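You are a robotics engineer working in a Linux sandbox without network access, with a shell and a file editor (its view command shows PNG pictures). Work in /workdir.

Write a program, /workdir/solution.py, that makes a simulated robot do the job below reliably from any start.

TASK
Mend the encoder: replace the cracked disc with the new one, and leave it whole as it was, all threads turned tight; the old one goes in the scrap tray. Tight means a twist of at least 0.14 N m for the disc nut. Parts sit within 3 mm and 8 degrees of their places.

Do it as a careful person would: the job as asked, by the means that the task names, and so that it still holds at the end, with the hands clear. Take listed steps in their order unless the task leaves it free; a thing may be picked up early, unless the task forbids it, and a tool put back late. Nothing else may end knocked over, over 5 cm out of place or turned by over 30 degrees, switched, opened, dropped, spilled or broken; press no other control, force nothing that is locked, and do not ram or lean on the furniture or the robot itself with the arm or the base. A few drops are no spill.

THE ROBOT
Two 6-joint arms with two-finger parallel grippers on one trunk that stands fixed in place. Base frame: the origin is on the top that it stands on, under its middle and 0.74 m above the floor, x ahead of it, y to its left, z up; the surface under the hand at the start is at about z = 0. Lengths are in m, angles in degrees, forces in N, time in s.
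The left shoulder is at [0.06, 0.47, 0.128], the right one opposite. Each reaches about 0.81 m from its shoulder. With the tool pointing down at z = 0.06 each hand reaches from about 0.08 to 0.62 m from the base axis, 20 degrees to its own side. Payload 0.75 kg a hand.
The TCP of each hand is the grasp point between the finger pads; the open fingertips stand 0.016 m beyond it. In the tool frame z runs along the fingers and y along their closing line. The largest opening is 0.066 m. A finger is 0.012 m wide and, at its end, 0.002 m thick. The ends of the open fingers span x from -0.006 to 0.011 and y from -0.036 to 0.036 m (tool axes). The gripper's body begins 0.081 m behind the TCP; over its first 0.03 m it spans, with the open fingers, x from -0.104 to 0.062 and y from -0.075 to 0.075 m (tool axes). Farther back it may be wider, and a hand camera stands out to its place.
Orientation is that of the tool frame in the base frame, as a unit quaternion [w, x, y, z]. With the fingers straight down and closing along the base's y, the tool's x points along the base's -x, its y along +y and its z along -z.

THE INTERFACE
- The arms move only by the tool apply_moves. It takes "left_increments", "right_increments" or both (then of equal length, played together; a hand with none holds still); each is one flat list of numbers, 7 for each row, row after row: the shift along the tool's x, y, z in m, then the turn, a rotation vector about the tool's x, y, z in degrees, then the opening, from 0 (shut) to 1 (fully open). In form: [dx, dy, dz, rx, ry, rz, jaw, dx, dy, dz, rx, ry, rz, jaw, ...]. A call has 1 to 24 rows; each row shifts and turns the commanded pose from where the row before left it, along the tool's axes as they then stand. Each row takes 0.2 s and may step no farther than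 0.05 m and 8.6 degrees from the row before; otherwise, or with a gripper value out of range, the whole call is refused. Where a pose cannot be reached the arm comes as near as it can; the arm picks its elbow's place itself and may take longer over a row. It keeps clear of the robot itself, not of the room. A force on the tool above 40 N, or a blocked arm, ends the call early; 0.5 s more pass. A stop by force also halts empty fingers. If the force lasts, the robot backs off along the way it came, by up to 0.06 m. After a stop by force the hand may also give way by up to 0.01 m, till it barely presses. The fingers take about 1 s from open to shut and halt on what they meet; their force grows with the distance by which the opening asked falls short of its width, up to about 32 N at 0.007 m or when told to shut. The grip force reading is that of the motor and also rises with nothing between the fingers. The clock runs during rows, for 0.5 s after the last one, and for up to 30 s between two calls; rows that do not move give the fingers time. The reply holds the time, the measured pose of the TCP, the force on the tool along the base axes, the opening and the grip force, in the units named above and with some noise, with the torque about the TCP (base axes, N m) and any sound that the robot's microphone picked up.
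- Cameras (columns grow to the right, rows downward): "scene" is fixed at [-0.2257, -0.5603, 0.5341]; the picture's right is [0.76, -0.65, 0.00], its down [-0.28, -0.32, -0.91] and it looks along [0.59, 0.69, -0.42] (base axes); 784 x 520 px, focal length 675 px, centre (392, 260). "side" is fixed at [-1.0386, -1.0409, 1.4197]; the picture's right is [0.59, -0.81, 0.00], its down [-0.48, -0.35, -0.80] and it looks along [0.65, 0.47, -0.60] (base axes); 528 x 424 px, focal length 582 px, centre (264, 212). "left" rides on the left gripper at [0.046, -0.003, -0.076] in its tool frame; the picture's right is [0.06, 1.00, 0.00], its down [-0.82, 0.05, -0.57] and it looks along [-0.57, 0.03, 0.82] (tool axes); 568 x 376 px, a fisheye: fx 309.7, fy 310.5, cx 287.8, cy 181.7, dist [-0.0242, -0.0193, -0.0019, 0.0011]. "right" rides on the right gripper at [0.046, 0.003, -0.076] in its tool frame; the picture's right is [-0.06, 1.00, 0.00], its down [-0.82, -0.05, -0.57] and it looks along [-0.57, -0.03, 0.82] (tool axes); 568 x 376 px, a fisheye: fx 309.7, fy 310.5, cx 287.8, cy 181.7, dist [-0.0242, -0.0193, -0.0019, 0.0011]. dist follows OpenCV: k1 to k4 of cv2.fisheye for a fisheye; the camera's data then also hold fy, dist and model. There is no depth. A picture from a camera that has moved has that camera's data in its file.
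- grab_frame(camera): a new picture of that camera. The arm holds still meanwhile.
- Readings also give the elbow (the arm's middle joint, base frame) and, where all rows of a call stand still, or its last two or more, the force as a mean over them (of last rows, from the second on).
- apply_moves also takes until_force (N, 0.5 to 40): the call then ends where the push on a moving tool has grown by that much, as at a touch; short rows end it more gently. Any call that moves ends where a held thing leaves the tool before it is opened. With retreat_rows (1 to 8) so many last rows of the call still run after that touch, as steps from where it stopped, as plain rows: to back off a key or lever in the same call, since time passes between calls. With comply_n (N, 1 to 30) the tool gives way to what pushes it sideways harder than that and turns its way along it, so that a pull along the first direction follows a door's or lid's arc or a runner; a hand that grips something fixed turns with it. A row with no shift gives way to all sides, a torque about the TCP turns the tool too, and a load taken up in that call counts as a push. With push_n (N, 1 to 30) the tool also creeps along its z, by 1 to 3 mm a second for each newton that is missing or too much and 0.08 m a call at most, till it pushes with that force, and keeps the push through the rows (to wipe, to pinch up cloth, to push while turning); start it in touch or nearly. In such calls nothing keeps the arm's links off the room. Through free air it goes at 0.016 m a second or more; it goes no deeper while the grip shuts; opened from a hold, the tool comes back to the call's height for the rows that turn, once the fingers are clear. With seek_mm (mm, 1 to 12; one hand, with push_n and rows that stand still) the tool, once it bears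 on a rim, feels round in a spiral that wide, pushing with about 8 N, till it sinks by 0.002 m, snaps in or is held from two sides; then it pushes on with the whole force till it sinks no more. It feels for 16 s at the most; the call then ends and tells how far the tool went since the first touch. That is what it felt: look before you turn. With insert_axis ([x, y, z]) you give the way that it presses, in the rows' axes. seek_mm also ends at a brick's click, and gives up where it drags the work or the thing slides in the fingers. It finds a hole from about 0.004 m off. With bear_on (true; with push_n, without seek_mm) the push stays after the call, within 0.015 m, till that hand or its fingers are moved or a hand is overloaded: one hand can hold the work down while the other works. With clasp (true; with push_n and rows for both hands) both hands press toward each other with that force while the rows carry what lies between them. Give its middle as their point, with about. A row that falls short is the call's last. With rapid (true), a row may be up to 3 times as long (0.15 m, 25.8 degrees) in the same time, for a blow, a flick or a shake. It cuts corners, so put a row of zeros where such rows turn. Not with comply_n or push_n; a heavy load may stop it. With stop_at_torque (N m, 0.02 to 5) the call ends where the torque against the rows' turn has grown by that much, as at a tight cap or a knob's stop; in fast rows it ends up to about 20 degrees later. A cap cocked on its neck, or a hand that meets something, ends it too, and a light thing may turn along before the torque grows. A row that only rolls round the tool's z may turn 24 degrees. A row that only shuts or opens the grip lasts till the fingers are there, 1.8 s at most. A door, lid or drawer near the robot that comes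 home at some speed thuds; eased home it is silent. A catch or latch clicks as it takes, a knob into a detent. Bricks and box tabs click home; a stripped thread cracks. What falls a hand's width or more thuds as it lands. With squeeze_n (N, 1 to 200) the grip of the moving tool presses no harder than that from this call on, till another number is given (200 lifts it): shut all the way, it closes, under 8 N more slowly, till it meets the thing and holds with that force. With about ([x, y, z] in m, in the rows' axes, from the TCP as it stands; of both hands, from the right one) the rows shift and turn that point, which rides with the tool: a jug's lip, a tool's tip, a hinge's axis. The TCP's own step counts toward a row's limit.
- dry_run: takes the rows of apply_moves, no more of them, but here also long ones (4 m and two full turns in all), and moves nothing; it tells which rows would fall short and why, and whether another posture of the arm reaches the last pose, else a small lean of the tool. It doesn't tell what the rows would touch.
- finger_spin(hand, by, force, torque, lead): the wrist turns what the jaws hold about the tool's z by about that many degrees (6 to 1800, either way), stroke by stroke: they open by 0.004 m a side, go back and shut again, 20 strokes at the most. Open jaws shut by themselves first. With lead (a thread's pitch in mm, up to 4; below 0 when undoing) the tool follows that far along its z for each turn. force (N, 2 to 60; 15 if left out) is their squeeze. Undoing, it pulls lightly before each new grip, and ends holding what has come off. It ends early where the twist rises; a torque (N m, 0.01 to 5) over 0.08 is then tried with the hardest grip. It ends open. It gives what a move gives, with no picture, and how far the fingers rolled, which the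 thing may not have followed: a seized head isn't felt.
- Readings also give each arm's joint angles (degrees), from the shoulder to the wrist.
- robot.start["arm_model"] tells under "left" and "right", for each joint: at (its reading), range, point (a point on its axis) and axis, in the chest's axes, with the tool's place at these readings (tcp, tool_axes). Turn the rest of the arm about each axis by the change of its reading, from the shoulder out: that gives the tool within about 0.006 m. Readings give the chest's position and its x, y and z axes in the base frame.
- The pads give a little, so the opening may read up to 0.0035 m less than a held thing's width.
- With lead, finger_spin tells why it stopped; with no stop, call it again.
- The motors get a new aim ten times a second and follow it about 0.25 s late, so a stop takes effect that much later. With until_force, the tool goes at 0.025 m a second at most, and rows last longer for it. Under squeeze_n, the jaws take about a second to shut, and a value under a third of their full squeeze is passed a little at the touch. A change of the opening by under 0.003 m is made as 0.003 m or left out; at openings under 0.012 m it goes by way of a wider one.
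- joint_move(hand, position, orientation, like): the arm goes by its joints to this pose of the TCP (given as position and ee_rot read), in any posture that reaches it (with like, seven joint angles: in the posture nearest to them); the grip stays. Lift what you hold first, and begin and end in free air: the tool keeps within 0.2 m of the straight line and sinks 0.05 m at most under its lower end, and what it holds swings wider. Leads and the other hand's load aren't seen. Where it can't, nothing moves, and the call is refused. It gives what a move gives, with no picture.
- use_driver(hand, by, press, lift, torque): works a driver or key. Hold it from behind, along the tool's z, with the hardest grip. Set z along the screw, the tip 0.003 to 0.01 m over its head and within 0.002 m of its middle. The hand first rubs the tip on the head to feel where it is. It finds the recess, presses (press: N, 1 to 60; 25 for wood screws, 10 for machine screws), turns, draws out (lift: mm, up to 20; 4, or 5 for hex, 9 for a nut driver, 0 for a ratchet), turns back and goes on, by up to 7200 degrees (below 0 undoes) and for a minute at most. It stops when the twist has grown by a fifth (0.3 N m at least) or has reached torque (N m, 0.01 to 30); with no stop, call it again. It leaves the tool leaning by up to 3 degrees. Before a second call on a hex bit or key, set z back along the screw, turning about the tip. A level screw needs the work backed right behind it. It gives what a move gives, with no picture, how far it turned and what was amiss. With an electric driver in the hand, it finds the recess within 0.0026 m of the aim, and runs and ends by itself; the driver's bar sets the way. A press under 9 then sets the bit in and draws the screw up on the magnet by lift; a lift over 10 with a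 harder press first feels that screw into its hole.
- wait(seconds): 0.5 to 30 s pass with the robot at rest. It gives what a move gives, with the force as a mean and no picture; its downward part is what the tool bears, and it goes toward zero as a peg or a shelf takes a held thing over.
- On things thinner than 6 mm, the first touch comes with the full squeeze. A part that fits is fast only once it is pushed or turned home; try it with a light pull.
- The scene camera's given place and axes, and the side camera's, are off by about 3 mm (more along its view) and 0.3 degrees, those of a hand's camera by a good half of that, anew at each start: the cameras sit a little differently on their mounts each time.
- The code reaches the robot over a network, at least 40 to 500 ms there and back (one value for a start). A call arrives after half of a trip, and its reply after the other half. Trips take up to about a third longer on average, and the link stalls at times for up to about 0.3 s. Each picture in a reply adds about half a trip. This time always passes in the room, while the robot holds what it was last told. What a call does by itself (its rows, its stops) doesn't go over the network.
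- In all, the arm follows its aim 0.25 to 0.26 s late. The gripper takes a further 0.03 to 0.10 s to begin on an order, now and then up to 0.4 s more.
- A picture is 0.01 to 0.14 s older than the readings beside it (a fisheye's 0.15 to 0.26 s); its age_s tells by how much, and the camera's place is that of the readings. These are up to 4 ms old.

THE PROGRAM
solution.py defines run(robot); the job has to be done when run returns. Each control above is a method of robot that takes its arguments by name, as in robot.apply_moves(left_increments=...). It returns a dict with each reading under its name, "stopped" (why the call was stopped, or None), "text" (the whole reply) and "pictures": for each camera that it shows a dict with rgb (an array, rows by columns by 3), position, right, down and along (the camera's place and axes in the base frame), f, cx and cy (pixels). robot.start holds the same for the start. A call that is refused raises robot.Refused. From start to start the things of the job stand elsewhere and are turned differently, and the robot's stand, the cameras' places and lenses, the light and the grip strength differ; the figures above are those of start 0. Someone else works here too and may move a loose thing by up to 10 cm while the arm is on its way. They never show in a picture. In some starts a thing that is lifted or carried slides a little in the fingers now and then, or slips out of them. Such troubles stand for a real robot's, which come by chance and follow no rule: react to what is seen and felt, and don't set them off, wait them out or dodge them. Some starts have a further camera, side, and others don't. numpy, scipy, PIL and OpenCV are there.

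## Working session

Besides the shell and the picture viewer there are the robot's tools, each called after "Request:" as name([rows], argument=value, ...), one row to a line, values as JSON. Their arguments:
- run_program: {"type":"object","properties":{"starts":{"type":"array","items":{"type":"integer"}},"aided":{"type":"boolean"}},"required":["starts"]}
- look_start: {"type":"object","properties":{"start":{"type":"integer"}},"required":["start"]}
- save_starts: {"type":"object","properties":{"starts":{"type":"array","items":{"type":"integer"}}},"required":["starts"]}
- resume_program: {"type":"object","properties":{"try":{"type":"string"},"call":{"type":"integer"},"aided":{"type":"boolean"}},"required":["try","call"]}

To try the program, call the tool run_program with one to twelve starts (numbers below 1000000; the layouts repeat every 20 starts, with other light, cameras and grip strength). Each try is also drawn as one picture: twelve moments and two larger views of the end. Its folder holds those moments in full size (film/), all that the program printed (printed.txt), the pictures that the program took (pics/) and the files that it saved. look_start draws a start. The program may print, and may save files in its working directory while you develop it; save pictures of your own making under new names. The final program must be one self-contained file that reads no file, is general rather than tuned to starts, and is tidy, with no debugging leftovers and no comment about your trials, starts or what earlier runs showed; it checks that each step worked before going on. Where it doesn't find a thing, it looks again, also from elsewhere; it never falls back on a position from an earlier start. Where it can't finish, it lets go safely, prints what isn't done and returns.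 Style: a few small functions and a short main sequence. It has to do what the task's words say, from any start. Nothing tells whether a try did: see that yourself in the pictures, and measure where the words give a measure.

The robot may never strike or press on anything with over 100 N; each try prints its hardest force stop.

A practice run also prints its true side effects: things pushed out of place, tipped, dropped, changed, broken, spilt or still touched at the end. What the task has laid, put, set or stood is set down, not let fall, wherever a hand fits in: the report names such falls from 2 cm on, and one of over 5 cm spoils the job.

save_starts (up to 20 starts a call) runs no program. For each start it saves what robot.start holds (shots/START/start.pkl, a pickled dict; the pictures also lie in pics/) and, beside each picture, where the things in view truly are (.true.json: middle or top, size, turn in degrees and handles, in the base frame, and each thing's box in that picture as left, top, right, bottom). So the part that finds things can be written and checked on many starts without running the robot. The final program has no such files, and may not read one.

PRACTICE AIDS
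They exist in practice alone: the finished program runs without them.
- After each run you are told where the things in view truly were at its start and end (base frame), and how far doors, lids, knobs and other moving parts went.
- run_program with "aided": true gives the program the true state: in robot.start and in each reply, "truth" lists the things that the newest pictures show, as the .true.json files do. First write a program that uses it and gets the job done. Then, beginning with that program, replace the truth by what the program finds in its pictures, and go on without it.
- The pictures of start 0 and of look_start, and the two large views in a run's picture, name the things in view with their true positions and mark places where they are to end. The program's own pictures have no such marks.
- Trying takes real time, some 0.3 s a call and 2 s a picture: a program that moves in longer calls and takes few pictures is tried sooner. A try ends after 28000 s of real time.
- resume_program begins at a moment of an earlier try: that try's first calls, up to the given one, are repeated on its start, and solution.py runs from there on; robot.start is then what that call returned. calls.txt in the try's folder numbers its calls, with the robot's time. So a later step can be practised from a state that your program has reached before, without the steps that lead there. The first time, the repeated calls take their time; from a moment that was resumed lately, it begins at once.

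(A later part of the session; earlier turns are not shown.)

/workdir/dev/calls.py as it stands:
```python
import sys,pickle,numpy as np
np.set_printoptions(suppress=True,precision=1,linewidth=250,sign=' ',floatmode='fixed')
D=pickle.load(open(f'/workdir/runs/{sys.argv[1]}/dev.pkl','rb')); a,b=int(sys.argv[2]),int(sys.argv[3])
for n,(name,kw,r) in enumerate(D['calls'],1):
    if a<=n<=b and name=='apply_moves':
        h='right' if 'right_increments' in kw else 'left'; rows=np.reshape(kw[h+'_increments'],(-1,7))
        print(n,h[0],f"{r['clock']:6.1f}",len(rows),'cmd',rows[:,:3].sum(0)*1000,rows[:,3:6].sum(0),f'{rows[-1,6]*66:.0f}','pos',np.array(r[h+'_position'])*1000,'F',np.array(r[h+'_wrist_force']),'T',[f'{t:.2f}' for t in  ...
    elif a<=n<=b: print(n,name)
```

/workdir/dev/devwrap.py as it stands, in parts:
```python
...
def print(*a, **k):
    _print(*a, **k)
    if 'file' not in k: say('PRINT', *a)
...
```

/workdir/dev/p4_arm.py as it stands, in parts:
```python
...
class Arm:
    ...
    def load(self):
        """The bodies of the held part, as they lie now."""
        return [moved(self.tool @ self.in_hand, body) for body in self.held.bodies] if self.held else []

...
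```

Request:
run_program(starts=[400,421,442,463,484,505,526,547,568,589,610,631], aided=true)

```text
start 400: the program ran to its end; ended at 575 s after 312 calls; force stops 0; side effects: none; picture: runs/035_start400/film.png
truly, at the start (base frame, m): new disc middle [0.305, -0.232, 0.011], turned -68.0 degrees; encoder cover middle [0.275, -0.07, 0.123], turned -90.0 degrees; scrap top [0.285, 0.16, 0.004], turned -90.0 degrees; spares tray middle [0.305, -0.232, 0.01], turned -68.0 degrees; scrap tray middle [0.285, 0.16, 0.01], turned -90.0 degrees; leaflet middle [0.575, -0.102, 0.133], turned -97.0 degrees
truly, at the end (base frame, m): new disc middle [0.275, -0.07, 0.12], turned -69.0 degrees; disc nut middle [0.275, -0.07, 0.134], turned -123.0 degrees; encoder cover middle [0.275, -0.07, 0.123], turned -91.0 degrees; cracked disc middle [0.295, 0.156, 0.011], turned -93.0 degrees; scrap top [0.285, 0.158, 0.004], turned -90.0 degrees; spares tray middle [0.306, -0.231, 0.01], turned -68.0 degrees; scrap tray middle [0.285, 0.158, 0.01], turned -90.0 degrees; leaflet middle [0.575, -0.102, 0.133], turned -97.0 degrees
The encoder is mended.

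start 421: the program ran to its end; ended at 562 s after 310 calls; force stops 1, the hardest at 40 N; side effects: none; picture: runs/035_start421/film.png
truly, at the start (base frame, m): new disc middle [0.247, -0.22, 0.011], turned -75.0 degrees; encoder cover middle [0.275, -0.02, 0.123], turned -90.0 degrees; scrap top [0.285, 0.21, 0.004], turned -90.0 degrees; leaflet middle [0.488, -0.064, 0.133], turned -95.0 degrees; spares tray middle [0.247, -0.22, 0.01], turned -75.0 degrees; scrap tray middle [0.285, 0.21, 0.01], turned -90.0 degrees
truly, at the end (base frame, m): new disc middle [0.275, -0.02, 0.12], turned -74.0 degrees; encoder cover middle [0.275, -0.02, 0.123], turned -84.0 degrees; cracked disc middle [0.295, 0.214, 0.011], turned -92.0 degrees; scrap top [0.285, 0.208, 0.004], turned -90.0 degrees; spares tray middle [0.247, -0.22, 0.01], turned -74.0 degrees; scrap tray middle [0.285, 0.208, 0.01], turned -90.0 degrees; leaflet middle [0.488, -0.064, 0.133], turned -95.0 degrees
The encoder is mended.

start 442: the program ran to its end; ended at 604 s after 322 calls; force stops 0; side effects: none; picture: runs/035_start442/film.png
truly, at the start (base frame, m): new disc middle [0.203, -0.306, 0.011], turned -63.0 degrees; encoder cover middle [0.275, -0.07, 0.123], turned -90.0 degrees; scrap top [0.285, 0.16, 0.004], turned -90.0 degrees; spares tray middle [0.203, -0.306, 0.01], turned -63.0 degrees; calculator middle [0.605, 0.4, 0.01], turned -99.0 degrees; leaflet middle [0.546, 0.028, 0.133], turned -71.0 degrees; scrap tray middle [0.285, 0.16, 0.01], turned -90.0 degrees
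truly, at the end (base frame, m): new disc middle [0.275, -0.07, 0.12], turned -79.0 degrees; disc nut middle [0.275, -0.07, 0.134], turned -118.0 degrees; encoder cover middle [0.275, -0.07, 0.123], turned -102.0 degrees; cracked disc middle [0.282, 0.169, 0.011], turned -62.0 degrees; scrap top [0.285, 0.16, 0.004], turned -90.0 degrees; spares tray middle [0.202, -0.309, 0.01], turned -63.0 degrees; scrap tray middle [0.285, 0.16, 0.01], turned -90.0 degrees
Once more, as the cracked disc is not where it was.
The encoder is mended.

start 463: the program ran to its end; ended at 562 s after 303 calls; force stops 0; side effects: none; picture: runs/035_start463/film.png
truly, at the start (base frame, m): new disc middle [0.174, -0.188, 0.011], turned -106.0 degrees; encoder cover middle [0.225, 0.03, 0.123], turned -90.0 degrees; scrap top [0.235, 0.26, 0.004], turned -90.0 degrees; leaflet middle [0.472, 0.035, 0.133], turned -99.0 degrees; scrap tray middle [0.235, 0.26, 0.01], turned -90.0 degrees; spares tray middle [0.174, -0.188, 0.01], turned -106.0 degrees
truly, at the end (base frame, m): new disc middle [0.225, 0.03, 0.12], turned -105.0 degrees; encoder cover middle [0.225, 0.03, 0.123], turned -91.0 degrees; cracked disc middle [0.241, 0.259, 0.011], turned -90.0 degrees; scrap top [0.235, 0.26, 0.004], turned -90.0 degrees; scrap tray middle [0.235, 0.26, 0.01], turned -90.0 degrees; spares tray middle [0.175, -0.189, 0.01], turned -106.0 degrees; leaflet middle [0.472, 0.035, 0.133], turned -99.0 degrees; calculator middle [0.555, 0.5, 0.01], turned -99.0 degrees
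The encoder is mended.

start 484: the program ran to its end; ended at 578 s after 314 calls; force stops 0; side effects: none; picture: runs/035_start484/film.png
truly, at the start (base frame, m): new disc middle [0.32, -0.241, 0.011], turned -82.0 degrees; encoder cover middle [0.275, -0.02, 0.123], turned -90.0 degrees; scrap top [0.285, 0.21, 0.004], turned -90.0 degrees; scrap tray middle [0.285, 0.21, 0.01], turned -90.0 degrees; spares tray middle [0.32, -0.241, 0.01], turned -82.0 degrees; leaflet middle [0.566, 0.019, 0.133], turned -96.0 degrees
truly, at the end (base frame, m): new disc middle [0.275, -0.02, 0.12], turned -82.0 degrees; disc nut middle [0.275, -0.02, 0.134], turned -125.0 degrees; encoder cover middle [0.275, -0.02, 0.123], turned -90.0 degrees; cracked disc middle [0.298, 0.217, 0.011], turned -77.0 degrees; scrap top [0.285, 0.21, 0.004], turned -90.0 degrees; spares tray middle [0.32, -0.241, 0.01], turned -82.0 degrees; scrap tray middle [0.285, 0.21, 0.01], turned -90.0 degrees
The encoder is mended.

start 505: the program ran to its end; ended at 708 s after 361 calls; force stops 0; side effects: none; picture: runs/035_start505/film.png
truly, at the start (base frame, m): new disc middle [0.233, -0.268, 0.011], turned -117.0 degrees; encoder cover middle [0.275, -0.07, 0.123], turned -90.0 degrees; scrap top [0.285, 0.16, 0.004], turned -90.0 degrees; scrap tray middle [0.285, 0.16, 0.01], turned -90.0 degrees; spares tray middle [0.233, -0.268, 0.01], turned -117.0 degrees; leaflet middle [0.571, -0.192, 0.133], turned -85.0 degrees
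truly, at the end (base frame, m): new disc middle [0.275, -0.07, 0.12], turned -114.0 degrees; disc nut middle [0.275, -0.07, 0.134], turned -121.0 degrees; encoder cover middle [0.275, -0.07, 0.123], turned -89.0 degrees; cracked disc middle [0.288, 0.165, 0.011], turned -87.0 degrees; scrap top [0.284, 0.163, 0.004], turned -90.0 degrees; spares tray middle [0.233, -0.267, 0.01], turned -117.0 degrees; scrap tray middle [0.284, 0.163, 0.01], turned -90.0 degrees; leaflet middle [0.571, -0.192, 0.133], turned -85.0 degrees
Once more, as the nut has moved in the fingers.
The encoder is mended.

start 526: the program ran to its end; ended at 494 s after 293 calls; force stops 0; side effects: none; picture: runs/035_start526/film.png
truly, at the start (base frame, m): new disc middle [0.165, -0.063, 0.011], turned -68.0 degrees; encoder cover middle [0.275, 0.03, 0.123], turned -90.0 degrees; scrap top [0.285, 0.26, 0.004], turned -90.0 degrees; scrap tray middle [0.285, 0.26, 0.01], turned -90.0 degrees; spares tray middle [0.165, -0.063, 0.01], turned -68.0 degrees; leaflet middle [0.53, 0.122, 0.133], turned -110.0 degrees
truly, at the end (base frame, m): new disc middle [0.275, 0.03, 0.12], turned -23.0 degrees; encoder cover middle [0.275, 0.03, 0.123], turned -94.0 degrees; cracked disc middle [0.305, 0.26, 0.011], turned -101.0 degrees; scrap top [0.285, 0.26, 0.004], turned -90.0 degrees; scrap tray middle [0.285, 0.26, 0.01], turned -90.0 degrees; leaflet middle [0.53, 0.122, 0.133], turned -110.0 degrees; spares tray middle [0.165, -0.063, 0.01], turned -68.0 degrees
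The encoder is mended.

start 547: the program ran to its end; ended at 652 s after 320 calls; force stops 0; side effects: none; picture: runs/035_start547/film.png
truly, at the start (base frame, m): new disc middle [0.165, -0.154, 0.011], turned -113.0 degrees; encoder cover middle [0.275, -0.02, 0.123], turned -90.0 degrees; scrap top [0.285, 0.21, 0.004], turned -90.0 degrees; scrap tray middle [0.285, 0.21, 0.01], turned -90.0 degrees; spares tray middle [0.165, -0.154, 0.01], turned -113.0 degrees; leaflet middle [0.53, -0.055, 0.133], turned -95.0 degrees
truly, at the end (base frame, m): new disc middle [0.275, -0.02, 0.12], turned -102.0 degrees; disc nut middle [0.275, -0.02, 0.134], turned -118.0 degrees; encoder cover middle [0.275, -0.02, 0.123], turned 3.0 degrees; cracked disc middle [0.295, 0.214, 0.011], turned -90.0 degrees; scrap top [0.285, 0.21, 0.004], turned -90.0 degrees; scrap tray middle [0.285, 0.21, 0.01], turned -90.0 degrees; spares tray middle [0.165, -0.153, 0.01], turned -113.0 degrees; leaflet middle [0.53, -0.055, 0.133], turned -95.0 degrees
Once more, as the cover is not where it was.
The encoder is mended.

start 568: the program ran to its end; ended at 630 s after 339 calls; force stops 0; side effects: none; picture: runs/035_start568/film.png
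truly, at the start (base frame, m): new disc middle [0.277, -0.141, 0.011], turned -76.0 degrees; encoder cover middle [0.225, 0.03, 0.123], turned -90.0 degrees; scrap top [0.235, 0.26, 0.004], turned -90.0 degrees; spares tray middle [0.277, -0.141, 0.01], turned -76.0 degrees; scrap tray middle [0.235, 0.26, 0.01], turned -90.0 degrees; leaflet middle [0.503, 0.084, 0.133], turned -79.0 degrees
truly, at the end (base frame, m): new disc middle [0.225, 0.03, 0.12], turned -72.0 degrees; encoder cover middle [0.225, 0.03, 0.123], turned -83.0 degrees; cracked disc middle [0.244, 0.261, 0.011], turned -91.0 degrees; scrap top [0.235, 0.256, 0.004], turned -90.0 degrees; scrap tray middle [0.235, 0.256, 0.01], turned -90.0 degrees; spares tray middle [0.279, -0.138, 0.01], turned -76.0 degrees; leaflet middle [0.503, 0.084, 0.133], turned -79.0 degrees; calculator middle [0.555, 0.5, 0.01], turned -99.0 degrees
The encoder is mended.

start 589: the program ran to its end; ended at 568 s after 312 calls; force stops 0; side effects: none; picture: runs/035_start589/film.png
truly, at the start (base frame, m): new disc middle [0.346, -0.281, 0.011], turned -66.0 degrees; encoder cover middle [0.275, -0.07, 0.123], turned -90.0 degrees; scrap top [0.285, 0.16, 0.004], turned -90.0 degrees; spares tray middle [0.346, -0.281, 0.01], turned -66.0 degrees; calculator middle [0.605, 0.4, 0.01], turned -99.0 degrees; leaflet middle [0.581, -0.006, 0.133], turned -90.0 degrees; scrap tray middle [0.285, 0.16, 0.01], turned -90.0 degrees
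truly, at the end (base frame, m): new disc middle [0.275, -0.07, 0.12], turned -66.0 degrees; disc nut middle [0.275, -0.07, 0.134], turned -118.0 degrees; encoder cover middle [0.275, -0.07, 0.123], turned -91.0 degrees; cracked disc middle [0.299, 0.161, 0.011], turned -101.0 degrees; scrap top [0.285, 0.16, 0.004], turned -90.0 degrees; spares tray middle [0.346, -0.28, 0.01], turned -66.0 degrees; scrap tray middle [0.285, 0.16, 0.01], turned -90.0 degrees
The encoder is mended.

start 610: the program ran to its end; ended at 499 s after 292 calls; force stops 0; side effects: none; picture: runs/035_start610/film.png
truly, at the start (base frame, m): new disc middle [0.156, -0.011, 0.011], turned -78.0 degrees; encoder cover middle [0.275, 0.08, 0.123], turned -90.0 degrees; scrap top [0.285, 0.31, 0.004], turned -90.0 degrees; scrap tray middle [0.285, 0.31, 0.01], turned -90.0 degrees; calculator middle [0.605, 0.55, 0.01], turned -99.0 degrees
truly, at the end (base frame, m): new disc middle [0.275, 0.08, 0.12], turned -3.0 degrees; encoder cover middle [0.275, 0.08, 0.123], turned -92.0 degrees; cracked disc middle [0.31, 0.311, 0.011], turned -90.0 degrees; scrap top [0.284, 0.311, 0.004], turned -90.0 degrees; scrap tray middle [0.284, 0.311, 0.01], turned -90.0 degrees; spares tray middle [0.156, -0.011, 0.01], turned -78.0 degrees; leaflet middle [0.508, -0.012, 0.133], turned -74.0 degrees
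The encoder is mended.

start 631: the program ran to its end; ended at 576 s after 313 calls; force stops 0; side effects: none; picture: runs/035_start631/film.png
truly, at the start (base frame, m): new disc middle [0.007, -0.253, 0.011], turned -53.0 degrees; encoder cover middle [0.125, -0.07, 0.123], turned -90.0 degrees; scrap top [0.135, 0.16, 0.004], turned -90.0 degrees; calculator middle [0.455, 0.4, 0.01], turned -99.0 degrees; spares tray middle [0.007, -0.253, 0.01], turned -53.0 degrees
truly, at the end (base frame, m): new disc middle [0.125, -0.07, 0.12], turned -54.0 degrees; disc nut middle [0.125, -0.07, 0.134], turned -119.0 degrees; encoder cover middle [0.125, -0.07, 0.123], turned -96.0 degrees; cracked disc middle [0.141, 0.165, 0.011], turned -42.0 degrees; scrap top [0.135, 0.16, 0.004], turned -90.0 degrees; scrap tray middle [0.135, 0.16, 0.01], turned -90.0 degrees; calculator middle [0.455, 0.4, 0.01], turned -99.0 degrees; spares tray middle [0.005, -0.249, 0.01], turned -54.0 degrees; leaflet middle [0.419, -0.013, 0.133], turned -83.0 degrees; insulating tape middle [0.485, -0.57, 0.01], turned -90.0 degrees
Once more, as the cracked disc is not where it was.
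The encoder is mended.
```

```bash
cd /workdir/runs; grep -n -B8 -A8 "passed its limit" 035_start421/log.txt | cut -c1-210; echo; grep -n -B14 -A12 "moved in hand" 035_start505/log.txt | cut -c1-210; cd ../dev; python3 slides.py 35 | grep -v "cracked disc"; grep -c pressed ../runs/035*/log.txt
```

```text
62-[340s #194] stance nut (0, 0) 0.03
63-[349s #199]    sight 34 nut [  40. -232.   40. -230.] [0.8 0.8] 0.80
64-[349s #199]    measure 34 nut [0.95 1.   0.86] [  40.59 -231.22   -6.78] [-0.01 -0.23  0.  ]
65-[352s #201]    measure 35 nut [1.   1.   0.95] [  40.83 -232.64   -4.2 ] [ 0.05  0.05 -0.  ]
66-[355s #203] grip nut gap 20.5 [ 1.39 -0.51 19.58]
67-[366s #209]    servo 36 [0.97 1.   1.  ] [270.61 -22.98 129.91] [ 0.09 -0.18  1.27]
68-[366s #209]    measure 36 nut [0.91 1.   0.87] [271.08 -22.97 156.88] [-0.91  1.51  0.04]
69-[366s #209] line up [ 0.2   0.16 16.88] [-0.91  1.51  0.04] in hand [ 1.52 -0.13 17.74] ([0.275, -0.02, 0.164], 73.0, 1)
70:[368s #210]   # 210 stopped in row 6 (right hand): the force on the tool passed its limit at 40 N (the readings are from after the stop); the commanded pose is now the me
71-[368s #211]    servo 37 [0.99 1.   1.  ] [271.02 -23.03 130.02] [-0.03  0.09  1.64]
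72-[368s #211]    measure 37 nut [0.91 1.   0.96] [271.23 -23.37 132.45] [-1.09  0.61 -0.16]
73-[368s #211] line up [ 0.34 -0.23 -7.55] [-1.09  0.61 -0.16] in hand [ 1.42 -0.18 18.02] ([0.275, -0.02, 0.14], 73.0, 0)
74-[372s #214]    servo 38 [0.98 0.99 1.  ] [270.87 -23.12 129.86] [0.06 0.07 1.47]
75-[372s #214]    measure 38 nut [0.95 0.86 0.97] [271.47 -22.94 141.89] [-0.92  0.4  -0.16]
76-[372s #214] line up [0.59 0.19 1.89] [-0.92  0.4  -0.16] in hand [ 1.26 -0.22 18.21] ([0.275, -0.02, 0.149], 73.0, 0)
77-[384s #222] lowered [  0.74  -0.6  132.68] [-2.2 -7.5 10. ] ([0.275, -0.02, 0.139], 74.0, 0)
78-[387s #223] stroke level 132.2 twist -0.05 gap 20.5 [ -0.85  -0.72 131.86] ([0.275, -0.02, 0.139], -27.0, 0)

62-[367s #192] line up [0.3  0.12 1.44] [-0.38 -0.18  0.25] in hand [ 1.13 -0.16 19.01] ([0.275, -0.07, 0.149], -118.0, 1)
63-[371s #194] lowered [  1.46   0.95 124.98] [-1.5 -3.   3.8] ([0.276, -0.068, 0.132], -118.0, 2)
64-[375s #196] pressed [  1.34   0.71 124.67] [-2.1 -5.3  2.3] ([0.276, -0.069, 0.132], -118.0, 2)
65-[386s #202] pressed [  1.61  -0.6  112.67] [-2.4 -3.5 -0.1] ([0.275, -0.07, 0.12], -114.0, 2)
66-[390s #205]    servo 34 [0.99 1.   1.  ] [281.7  -72.28 130.17] [ 0.05  0.1  -1.04]
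67-[390s #205]    measure 34 new disc [0.98 0.71 0.83 0.82] [282.   -72.   113.27] [0.02 1.05 0.  ]
68-[390s #205] check (array([0.21, 0.28, 0.27]), np.float64(1.0461556160185546)) ([0.275, -0.07, 0.12], -114.0, 0)
69-[390s #205] stance nut (75, 0) 0.017700451777120634
70-[400s #210]    sight 35 nut [146. -36.] [0.93] 0.93
71-[400s #210]    measure 35 nut [0.88 1.   0.95] [145.82 -37.14  -2.67] [ 0.25 -0.09  0.  ]
72-[402s #212]    measure 36 nut [1.   1.   0.92] [145.92 -37.57  -1.51] [-0.01 -0.03  0.  ]
73-[406s #214] grip nut gap 20.4 [ 1.81 -1.05 18.67]
74-[417s #219]    servo 37 [0.99 0.97 1.  ] [281.37 -72.39 129.82] [-0.07 -0.27 -1.1 ]
75-[417s #219]    measure 37 nut [0.97 0.81 0.9 ] [283.47 -72.16 143.81] [ 0.78  0.54 -0.28]
76:[417s #219] moved in hand [ 1.42 -0.25 27.97] 179.58549787566847 ([0.276, -0.07, 0.151], 76.0, 0)
77-[422s #222] choose [144. -40.   0.] [144. -40.   0.]
78-[443s #232] set down nut [142.56 -38.15  -1.79] [0.3 1.  4.8] ([0.132, -0.037, 0.007], 152.0, 0)
79-[447s #234] PRINT Once more, as the nut has moved in the fingers.
80-[447s #234] stance nut (75, 0) 0.015659518483937696
81-[449s #236]    sight 39 nut [142. -38.] [0.84] 0.84
82-[449s #236]    measure 39 nut [0.73 1.   1.  ] [141.15 -38.34  -2.25] [ 0.15 -0.04  0.  ]
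83-[453s #239]    measure 40 nut [1.   1.   0.92] [142.39 -38.19  -1.56] [-0.15  0.05 -0.  ]
84-[458s #241] grip nut gap 20.4 [ 1.08 -1.05 19.31]
85-[470s #247]    servo 41 [1.   0.99 1.  ] [281.74 -72.32 129.99] [-0.08  0.05 -1.24]
86-[470s #247]    measure 41 nut [0.97 0.86 0.97] [282.78 -72.01 154.48] [ 0.88  0.28 -0.42]
87-[470s #247] line up [ 0.99  0.28 14.48] [ 0.88  0.28 -0.42] in hand [ 0.6  -0.17 17.9 ] ([0.275, -0.07, 0.161], 76.0, 1)
88-[476s #251]    servo 42 [1. 1. 1.] [282.54 -72.42 130.1 ] [ 0.1   0.17 -1.09]
035_start421 98 nut [  0.1  -0.3 -11.1] far 18 z 0.175 tilt 1 1 gap 0.0205 {}
035_start421 187 new disc [ 0.6  0.2 -3.1] far 9 z 0.138 tilt 3 3 gap 0.0166 {'push_n': 3}
035_start463 174 new disc [ 0.3 -1.8 -1.1] far 173 z 0.201 tilt 1 8 gap 0.0165 {}
035_start463 175 new disc [-1.2  0.4  0.1] far 137 z 0.203 tilt 8 1 gap 0.0165 {}
035_start547 210 nut [-0.1  0.3 -3.6] far 6 z 0.162 tilt 1 1 gap 0.0205 {}
035_start568 175 new disc [ 1.3 -2.6 -2.5] far 146 z 0.181 tilt 2 14 gap 0.0164 {}
035_start568 176 new disc [-3.3  2.8  1.3] far 171 z 0.201 tilt 14 0 gap 0.0164 {}
035_start568 227 nut [ 3.1 -0.9  2.6] far 4 z 0.146 tilt 0 0 gap 0.0205 {'stop_at_torque': 0.08}
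../runs/035_start400/log.txt:3
../runs/035_start421/log.txt:2
../runs/035_start442/log.txt:2
../runs/035_start463/log.txt:2
../runs/035_start484/log.txt:2
../runs/035_start505/log.txt:3
../runs/035_start526/log.txt:2
../runs/035_start547/log.txt:2
../runs/035_start568/log.txt:2
../runs/035_start589/log.txt:3
../runs/035_start610/log.txt:2
../runs/035_start631/log.txt:3
```

```bash
cd /workdir/dev; python3 calls.py 035_start421 203 216 | cut -c1-200; python3 - <<'E'
import pickle,numpy as np
np.set_printoptions(suppress=True,precision=2,linewidth=200)
D=pickle.load(open('/workdir/runs/035_start421/dev.pkl','rb'))
for s in D['shifts']:
    if 204<=s['call']<=213: print(s['call'],'lead0',s['lead0'],'dq',s['goal']-s['q0'],'err',s['q1']-s['goal'],'lead1',s['lead1'],'off',s['off']*1000)
print(np.reshape(D['calls'][209][1]['right_increments'],(-1,7))*[1000,1000,1000,1,1,1,1])
print(D['calls'][209][2]['text'][:900])
E
```

```text
203 r  355.3 1 cmd [ 0.0  0.0  0.0] [ 0.0  0.0  0.0] 0 pos [  43.7 -224.7   16.5] F [ 0.0  0.0  9.3] T -0.02 gap 20.5 q6 92.8 {'squeeze_n': 200} 
204 r  357.6 8 cmd [  0.8   5.8 -41.1] [-2.0  0.2 -0.1] 0 pos [  43.6 -225.6   48.3] F [ 0.8  0.4 -5.2] T 0.00 gap 20.5 q6 92.4 {} 
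205 r  359.7 7 cmd [   1.5   -4.4 -159.2] [-0.4  0.1 -0.1] 0 pos [  44.8 -230.4  206.5] F [ 0.1  0.5 -6.0] T 0.03 gap 20.5 q6 92.8 {} 
206 r  362.6 11 cmd [-236.4  206.0    8.1] [ 1.4  0.3 -0.6] 0 pos [276.5 -20.4 198.7] F [ -5.6 -12.5  -6.1] T -0.03 gap 20.5 q6 63.2 {} 
207 r  364.5 6 cmd [-2.3 -2.2 24.7] [ 0.8  0.4  0.4] 0 pos [278.7 -21.6 175.6] F [ 3.0  5.1  3.7] T 0.00 gap 20.5 q6 63.0 {} 
208 r  366.0 4 cmd [ 0.2 -0.9  4.5] [ 0.4  0.2  0.0] 0 pos [278.4 -22.2 173.5] F [ 1.4  3.0  4.5] T -0.01 gap 20.5 q6 63.0 {} 
209 grab_frame
210 r  368.1 7 cmd [ 2.2 -0.4  7.2] [-1.9 -2.1  0.1] 0 pos [278.4 -22.1 149.4] F [-2.4 -3.9 -5.4] T 0.00 gap 20.5 q6 63.5 {} stopped in row 6 (ri
211 grab_frame
212 r  370.0 4 cmd [  0.8  -0.7 -14.5] [-0.6 -0.3 -0.1] 0 pos [277.7 -23.6 156.2] F [-2.8 -3.8 -4.4] T 0.00 gap 20.5 q6 63.4 {} 
213 r  371.5 4 cmd [-0.5  1.9 -0.3] [-0.5 -0.3 -0.0] 0 pos [278.5 -21.8 158.9] F [ 2.5  5.4  0.6] T -0.02 gap 20.5 q6 63.4 {} 
214 grab_frame
215 r  373.4 4 cmd [-0.4  0.8 10.8] [ 1.1  0.6  0.0] 0 pos [278.7 -21.3 158.9] F [-0.5 -2.2  0.1] T -0.02 gap 20.5 q6 63.2 {} 
216 r  374.8 4 cmd [-0.1  0.2  2.5] [ 0.3  0.1  0.0] 0 pos [278.7 -21.5 157.4] F [-3.5 -8.3 -2.6] T 0.02 gap 20.5 q6 63.2 {} 
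204 lead0 [-0.09  0.67  0.36  0.02 -0.18 -0.14] dq [-0.   -4.93 -2.44 -0.01  7.38  0.02] err [-0.04 -0.44  0.27  0.07 -0.18 -0.15] lead1 [-0.05 -0.56 -0.36 -0.05  0.18  0.  ] off [ 0.01 -0.46  0.74]
205 lead0 [-0.05 -0.56 -0.36 -0.05  0.18  0.  ] dq [  0.   -12.37 -21.28  -0.04  33.65   0.1 ] err [-0.38 -0.83  0.48  0.1  -0.11  0.11] lead1 [ 0.09 -0.17 -0.36 -0.1   0.18  0.07] off [ 1.38 -2.29  0.94]
206 lead0 [ 0.09 -0.17 -0.36 -0.1   0.18  0.07] dq [-29.24  52.6  -64.93  -0.22  12.93 -29.66] err [ 0.09  0.72 -1.16  0.5   0.67  0.16] lead1 [-0.09  0.28  0.36 -0.1  -0.18 -0.18] off [-1.64  2.74 -0.2 ]
207 lead0 [-0.09  0.28  0.36 -0.1  -0.18 -0.18] dq [-0.31  0.    5.23  0.   -4.09  0.  ] err [-0.02  0.05 -0.87  0.09  0.49 -0.16] lead1 [-0.07 -0.05  0.36 -0.1  -0.18 -0.02] off [0.32 1.1  4.06]
208 lead0 [-0.07 -0.05  0.36 -0.1  -0.18 -0.02] dq [-0.02  0.    0.78  0.   -0.4   0.  ] err [ 0.04 -0.12 -0.17 -0.05  0.02  0.01] lead1 [-0.09  0.12  0.36 -0.05 -0.18 -0.03] off [0.01 0.42 1.94]
210 lead0 [-0.09  0.12  0.36 -0.05 -0.18 -0.03] dq [ 0.44 -1.51  5.71 -0.97 -5.67  0.45] err [-0.07  1.22 -0.62  0.06  0.67 -0.05] lead1 [ 0.   0.7 -0.2  0.   0.   0. ] off [ 0.4  -0.04 -7.25]
212 lead0 [ 0.   0.7 -0.2  0.   0.   0. ] dq [ 0.05  0.   -1.44  0.    1.49  0.  ] err [-0.11 -0.03  0.2   0.16  0.23  0.06] lead1 [ 0.09  0.03 -0.36 -0.1  -0.05 -0.06] off [-0.38 -1.73 -0.77]
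213 lead0 [ 0.09  0.03 -0.36 -0.1  -0.05 -0.06] dq [ 0.05  0.    0.    0.   -0.44  0.  ] err [-0.06 -0.04 -0.46  0.05  0.33 -0.12] lead1 [ 0.09  0.04  0.1  -0.1  -0.18  0.07] off [0.47 0.27 1.94]
[[ 1.99 -0.51 -9.66 -0.97 -0.56  0.01  0.  ]
 [ 0.02  0.08  6.23 -0.33 -0.56  0.03  0.  ]
 [ 0.09  0.04  6.23 -0.33 -0.56  0.03  0.  ]
 [ 0.07  0.    3.11 -0.16 -0.28  0.02  0.  ]
 [ 0.04 -0.    1.25 -0.07 -0.11  0.01  0.  ]
 [ 0.    0.    0.    0.    0.    0.    0.  ]
 [ 0.    0.    0.    0.    0.    0.    0.  ]]
clock: 368.1
left_position: [0.243, 0.3292, 0.2763]
left_ee_rot: [0.021, 0.029, 0.999, -0.035]
left_wrist_force: [0.3, -0.8, 1.0]
left_wrist_torque: [0.05, 0.08, -0.02]
left_finger_gap: 0.0331
left_grasp_force: 0.0
left_joint angles: [35.9, -26.2, 0.0, 106.3, 2.0, 95.8, 32.9]
left_elbow: [-0.004, 0.5162, 0.4229]
right_position: [0.2784, -0.0221, 0.1494]
right_ee_rot: [-0.008, -0.004, 1.0, -0.014]
right_wrist_force: [-2.4, -3.9, -5.4]
right_wrist_torque: [0.19, -0.12, 0.0]
right_finger_gap: 0.0205
right_grasp_force: 32.2
right_joint angles: [63.9, 30.8, 0.0, 60.4, 0.2, 90.8, 63.5]
right_elbow: [0.1501, -0.286, 0.3551]
right joints allow a turn about the tool's z of: [110.0, -230.0]
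chest position: [0.0001, -0.0001, 0.1281]
chest axes: [[1.0, 0.0, 0.0], [0.0, 1.0, 0.0], [0.0, 0.0, 1.0]]
stops so far: 1, the hardest at 40 N
stopped in row 6 (right hand): the force on the tool passed its lim
```

Request:
run_program(starts=[652,673,694,715,736,757,778,799,800,821,842,863], aided=true)

```text
start 652: the program ran to its end; ended at 574 s after 295 calls; force stops 0; side effects: none; picture: runs/036_start652/film.png
truly, at the start (base frame, m): new disc middle [0.23, -0.189, 0.011], turned -59.0 degrees; encoder cover middle [0.225, -0.02, 0.123], turned -90.0 degrees; scrap top [0.235, 0.21, 0.004], turned -90.0 degrees; spares tray middle [0.23, -0.189, 0.01], turned -59.0 degrees; scrap tray middle [0.235, 0.21, 0.01], turned -90.0 degrees; leaflet middle [0.531, -0.082, 0.133], turned -89.0 degrees
truly, at the end (base frame, m): new disc middle [0.225, -0.02, 0.12], turned -59.0 degrees; disc nut middle [0.225, -0.02, 0.134], turned -123.0 degrees; encoder cover middle [0.225, -0.02, 0.123], turned -89.0 degrees; cracked disc middle [0.242, 0.209, 0.011], turned -90.0 degrees; scrap top [0.234, 0.208, 0.004], turned -90.0 degrees; scrap tray middle [0.234, 0.208, 0.01], turned -90.0 degrees; spares tray middle [0.23, -0.189, 0.01], turned -59.0 degrees; leaflet middle [0.531, -0.082, 0.133], turned -89.0 degrees; calculator middle [0.555, 0.45, 0.01], turned -99.0 degrees
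The encoder is mended.

start 673: the program ran to its end; ended at 552 s after 318 calls; force stops 0; side effects: none; picture: runs/036_start673/film.png
truly, at the start (base frame, m): new disc middle [0.178, -0.276, 0.011], turned -80.0 degrees; encoder cover middle [0.275, -0.07, 0.123], turned -90.0 degrees; scrap top [0.285, 0.16, 0.004], turned -90.0 degrees; leaflet middle [0.529, -0.107, 0.133], turned -83.0 degrees; spares tray middle [0.178, -0.276, 0.01], turned -80.0 degrees; calculator middle [0.605, 0.4, 0.01], turned -99.0 degrees; scrap tray middle [0.285, 0.16, 0.01], turned -90.0 degrees
truly, at the end (base frame, m): new disc middle [0.275, -0.07, 0.12], turned -72.0 degrees; disc nut middle [0.275, -0.07, 0.134], turned -120.0 degrees; encoder cover middle [0.275, -0.07, 0.123], turned -90.0 degrees; cracked disc middle [0.29, 0.158, 0.011], turned -92.0 degrees; scrap top [0.285, 0.156, 0.004], turned -90.0 degrees; spares tray middle [0.179, -0.272, 0.01], turned -80.0 degrees; scrap tray middle [0.285, 0.156, 0.01], turned -90.0 degrees; leaflet middle [0.529, -0.107, 0.133], turned -83.0 degrees
The encoder is mended.

start 694: the program ran to its end; ended at 602 s after 302 calls; force stops 0; side effects: none; picture: runs/036_start694/film.png
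truly, at the start (base frame, m): new disc middle [0.186, -0.105, 0.011], turned -103.0 degrees; encoder cover middle [0.275, 0.03, 0.123], turned -90.0 degrees; scrap top [0.285, 0.26, 0.004], turned -90.0 degrees; scrap tray middle [0.285, 0.26, 0.01], turned -90.0 degrees; leaflet middle [0.488, -0.099, 0.133], turned -92.0 degrees; spares tray middle [0.186, -0.105, 0.01], turned -103.0 degrees
truly, at the end (base frame, m): new disc middle [0.275, 0.03, 0.12], turned -83.0 degrees; encoder cover middle [0.275, 0.03, 0.123], turned -94.0 degrees; cracked disc middle [0.3, 0.262, 0.011], turned -100.0 degrees; scrap top [0.285, 0.26, 0.004], turned -90.0 degrees; scrap tray middle [0.285, 0.26, 0.01], turned -90.0 degrees; spares tray middle [0.186, -0.104, 0.01], turned -103.0 degrees; leaflet middle [0.488, -0.099, 0.133], turned -92.0 degrees
The encoder is mended.

start 715: the program ran to its end; ended at 638 s after 329 calls; force stops 0; side effects: none; picture: runs/036_start715/film.png
truly, at the start (base frame, m): new disc middle [0.301, -0.236, 0.011], turned -64.0 degrees; encoder cover middle [0.275, -0.07, 0.123], turned -90.0 degrees; scrap top [0.285, 0.16, 0.004], turned -90.0 degrees; spares tray middle [0.301, -0.236, 0.01], turned -64.0 degrees; scrap tray middle [0.285, 0.16, 0.01], turned -90.0 degrees; leaflet middle [0.581, -0.061, 0.133], turned -79.0 degrees
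truly, at the end (base frame, m): new disc middle [0.275, -0.07, 0.12], turned -64.0 degrees; disc nut middle [0.275, -0.07, 0.134], turned -45.0 degrees; encoder cover middle [0.275, -0.07, 0.123], turned -91.0 degrees; cracked disc middle [0.288, 0.166, 0.011], turned -91.0 degrees; scrap top [0.285, 0.16, 0.004], turned -90.0 degrees; spares tray middle [0.301, -0.236, 0.01], turned -64.0 degrees; scrap tray middle [0.285, 0.16, 0.01], turned -90.0 degrees
Once more, as the nut is not where it was.
The encoder is mended.

start 736: the program ran to its end; ended at 560 s after 316 calls; force stops 0; side effects: none; picture: runs/036_start736/film.png
truly, at the start (base frame, m): new disc middle [0.188, -0.235, 0.011], turned -108.0 degrees; encoder cover middle [0.125, -0.02, 0.123], turned -90.0 degrees; scrap top [0.135, 0.21, 0.004], turned -90.0 degrees; leaflet middle [0.413, -0.121, 0.133], turned -91.0 degrees; spares tray middle [0.188, -0.235, 0.01], turned -108.0 degrees; scrap tray middle [0.135, 0.21, 0.01], turned -90.0 degrees
truly, at the end (base frame, m): new disc middle [0.125, -0.02, 0.12], turned -111.0 degrees; disc nut middle [0.125, -0.02, 0.134], turned -120.0 degrees; encoder cover middle [0.125, -0.02, 0.123], turned -74.0 degrees; cracked disc middle [0.145, 0.22, 0.011], turned -90.0 degrees; scrap top [0.135, 0.212, 0.004], turned -90.0 degrees; spares tray middle [0.188, -0.231, 0.01], turned -108.0 degrees; scrap tray middle [0.135, 0.212, 0.01], turned -90.0 degrees; leaflet middle [0.413, -0.121, 0.133], turned -91.0 degrees; calculator middle [0.455, 0.45, 0.01], turned -99.0 degrees; insulating tape middle [0.485, -0.52, 0.01], turned -90.0 degrees
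The encoder is mended.

start 757: the program ran to its end; ended at 576 s after 299 calls; force stops 0; side effects: none; picture: runs/036_start757/film.png
truly, at the start (base frame, m): new disc middle [0.321, -0.267, 0.011], turned -90.0 degrees; encoder cover middle [0.225, -0.07, 0.123], turned -90.0 degrees; scrap top [0.235, 0.16, 0.004], turned -90.0 degrees; spares tray middle [0.321, -0.267, 0.01], turned -90.0 degrees; calculator middle [0.555, 0.4, 0.01], turned -99.0 degrees; leaflet middle [0.551, 0.044, 0.133], turned -87.0 degrees
truly, at the end (base frame, m): new disc middle [0.225, -0.07, 0.12], turned -91.0 degrees; disc nut middle [0.225, -0.07, 0.134], turned -121.0 degrees; encoder cover middle [0.225, -0.07, 0.123], turned -91.0 degrees; cracked disc middle [0.241, 0.158, 0.011], turned -90.0 degrees; scrap top [0.235, 0.156, 0.004], turned -90.0 degrees; spares tray middle [0.321, -0.267, 0.01], turned -90.0 degrees; scrap tray middle [0.235, 0.156, 0.01], turned -90.0 degrees; calculator middle [0.555, 0.4, 0.01], turned -99.0 degrees
The encoder is mended.

start 778: the program ran to its end; ended at 698 s after 346 calls; force stops 0; side effects: none; picture: runs/036_start778/film.png
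truly, at the start (base frame, m): new disc middle [0.177, -0.274, 0.011], turned -87.0 degrees; encoder cover middle [0.225, -0.07, 0.123], turned -90.0 degrees; scrap top [0.235, 0.16, 0.004], turned -90.0 degrees; leaflet middle [0.423, -0.04, 0.133], turned -92.0 degrees; spares tray middle [0.177, -0.274, 0.01], turned -87.0 degrees; calculator middle [0.555, 0.4, 0.01], turned -99.0 degrees
truly, at the end (base frame, m): new disc middle [0.225, -0.07, 0.12], turned -87.0 degrees; disc nut middle [0.225, -0.07, 0.134], turned -120.0 degrees; encoder cover middle [0.225, -0.07, 0.123], turned -90.0 degrees; cracked disc middle [0.243, 0.161, 0.011], turned -102.0 degrees; scrap top [0.235, 0.16, 0.004], turned -90.0 degrees; spares tray middle [0.177, -0.274, 0.01], turned -87.0 degrees; scrap tray middle [0.235, 0.16, 0.01], turned -90.0 degrees; leaflet middle [0.423, -0.04, 0.133], turned -92.0 degrees; calculator middle [0.555, 0.4, 0.01], turned -99.0 degrees
Once more, as the cracked disc is not where it was.
The encoder is mended.

start 799: the program ran to its end; ended at 566 s after 319 calls; force stops 0; side effects: none; picture: runs/036_start799/film.png
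truly, at the start (base frame, m): new disc middle [0.146, -0.138, 0.011], turned -97.0 degrees; encoder cover middle [0.275, -0.07, 0.123], turned -90.0 degrees; scrap top [0.285, 0.16, 0.004], turned -90.0 degrees; scrap tray middle [0.285, 0.16, 0.01], turned -90.0 degrees; leaflet middle [0.536, -0.054, 0.133], turned -75.0 degrees; spares tray middle [0.146, -0.138, 0.01], turned -97.0 degrees
truly, at the end (base frame, m): new disc middle [0.275, -0.07, 0.12], turned -35.0 degrees; disc nut middle [0.275, -0.07, 0.134], turned -120.0 degrees; encoder cover middle [0.275, -0.07, 0.123], turned -99.0 degrees; cracked disc middle [0.29, 0.173, 0.011], turned -90.0 degrees; scrap top [0.285, 0.161, 0.004], turned -90.0 degrees; scrap tray middle [0.285, 0.161, 0.01], turned -90.0 degrees; spares tray middle [0.146, -0.138, 0.01], turned -97.0 degrees; leaflet middle [0.536, -0.054, 0.133], turned -75.0 degrees
The encoder is mended.

start 800: the program ran to its end; ended at 664 s after 313 calls; force stops 0; side effects: none; picture: runs/036_start800/film.png
truly, at the start (base frame, m): new disc middle [0.305, -0.232, 0.011], turned -68.0 degrees; encoder cover middle [0.275, -0.07, 0.123], turned -90.0 degrees; scrap top [0.285, 0.16, 0.004], turned -90.0 degrees; scrap tray middle [0.285, 0.16, 0.01], turned -90.0 degrees; spares tray middle [0.305, -0.232, 0.01], turned -68.0 degrees; leaflet middle [0.575, -0.103, 0.133], turned -97.0 degrees
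truly, at the end (base frame, m): new disc middle [0.275, -0.07, 0.12], turned -69.0 degrees; disc nut middle [0.275, -0.07, 0.134], turned -122.0 degrees; encoder cover middle [0.275, -0.07, 0.123], turned -82.0 degrees; cracked disc middle [0.296, 0.166, 0.011], turned -82.0 degrees; scrap top [0.285, 0.16, 0.004], turned -90.0 degrees; spares tray middle [0.306, -0.231, 0.01], turned -68.0 degrees; scrap tray middle [0.285, 0.16, 0.01], turned -90.0 degrees; leaflet middle [0.575, -0.103, 0.133], turned -97.0 degrees
The encoder is mended.

start 821: the program ran to its end; ended at 673 s after 359 calls; force stops 0; side effects: none; picture: runs/036_start821/film.png
truly, at the start (base frame, m): new disc middle [0.247, -0.22, 0.011], turned -75.0 degrees; encoder cover middle [0.275, -0.02, 0.123], turned -90.0 degrees; scrap top [0.285, 0.21, 0.004], turned -90.0 degrees; leaflet middle [0.488, -0.064, 0.133], turned -95.0 degrees; scrap tray middle [0.285, 0.21, 0.01], turned -90.0 degrees; spares tray middle [0.247, -0.22, 0.01], turned -75.0 degrees
truly, at the end (base frame, m): new disc middle [0.275, -0.02, 0.12], turned -75.0 degrees; encoder cover middle [0.275, -0.02, 0.123], turned -90.0 degrees; cracked disc middle [0.296, 0.215, 0.011], turned -89.0 degrees; scrap top [0.285, 0.21, 0.004], turned -90.0 degrees; spares tray middle [0.247, -0.22, 0.01], turned -75.0 degrees; scrap tray middle [0.285, 0.21, 0.01], turned -90.0 degrees; leaflet middle [0.488, -0.064, 0.133], turned -95.0 degrees
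The encoder is mended.

start 842: the program ran to its end; ended at 553 s after 333 calls; force stops 0; side effects: none; picture: runs/036_start842/film.png
truly, at the start (base frame, m): new disc middle [0.203, -0.306, 0.011], turned -63.0 degrees; encoder cover middle [0.275, -0.07, 0.123], turned -90.0 degrees; scrap top [0.285, 0.16, 0.004], turned -90.0 degrees; spares tray middle [0.203, -0.306, 0.01], turned -63.0 degrees; calculator middle [0.605, 0.4, 0.01], turned -99.0 degrees; leaflet middle [0.546, 0.028, 0.133], turned -71.0 degrees; scrap tray middle [0.285, 0.16, 0.01], turned -90.0 degrees
truly, at the end (base frame, m): new disc middle [0.275, -0.07, 0.12], turned -77.0 degrees; disc nut middle [0.275, -0.07, 0.134], turned -116.0 degrees; encoder cover middle [0.275, -0.07, 0.123], turned -90.0 degrees; cracked disc middle [0.278, 0.173, 0.011], turned -103.0 degrees; scrap top [0.285, 0.16, 0.004], turned -90.0 degrees; spares tray middle [0.202, -0.306, 0.01], turned -63.0 degrees; scrap tray middle [0.285, 0.16, 0.01], turned -90.0 degrees
Once more, as the cracked disc is not where it was.
The encoder is mended.

start 863: the program ran to its end; ended at 542 s after 315 calls; force stops 0; side effects: none; picture: runs/036_start863/film.png
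truly, at the start (base frame, m): new disc middle [0.174, -0.188, 0.011], turned -106.0 degrees; encoder cover middle [0.225, 0.03, 0.123], turned -90.0 degrees; scrap top [0.235, 0.26, 0.004], turned -90.0 degrees; scrap tray middle [0.235, 0.26, 0.01], turned -90.0 degrees; leaflet middle [0.472, 0.035, 0.133], turned -99.0 degrees; spares tray middle [0.174, -0.188, 0.01], turned -106.0 degrees
truly, at the end (base frame, m): new disc middle [0.225, 0.03, 0.12], turned -107.0 degrees; encoder cover middle [0.225, 0.03, 0.123], turned -91.0 degrees; cracked disc middle [0.241, 0.262, 0.011], turned -90.0 degrees; scrap top [0.235, 0.26, 0.004], turned -90.0 degrees; scrap tray middle [0.235, 0.26, 0.01], turned -90.0 degrees; spares tray middle [0.173, -0.187, 0.01], turned -106.0 degrees; leaflet middle [0.472, 0.035, 0.133], turned -99.0 degrees; calculator middle [0.555, 0.5, 0.01], turned -99.0 degrees
The encoder is mended.
```

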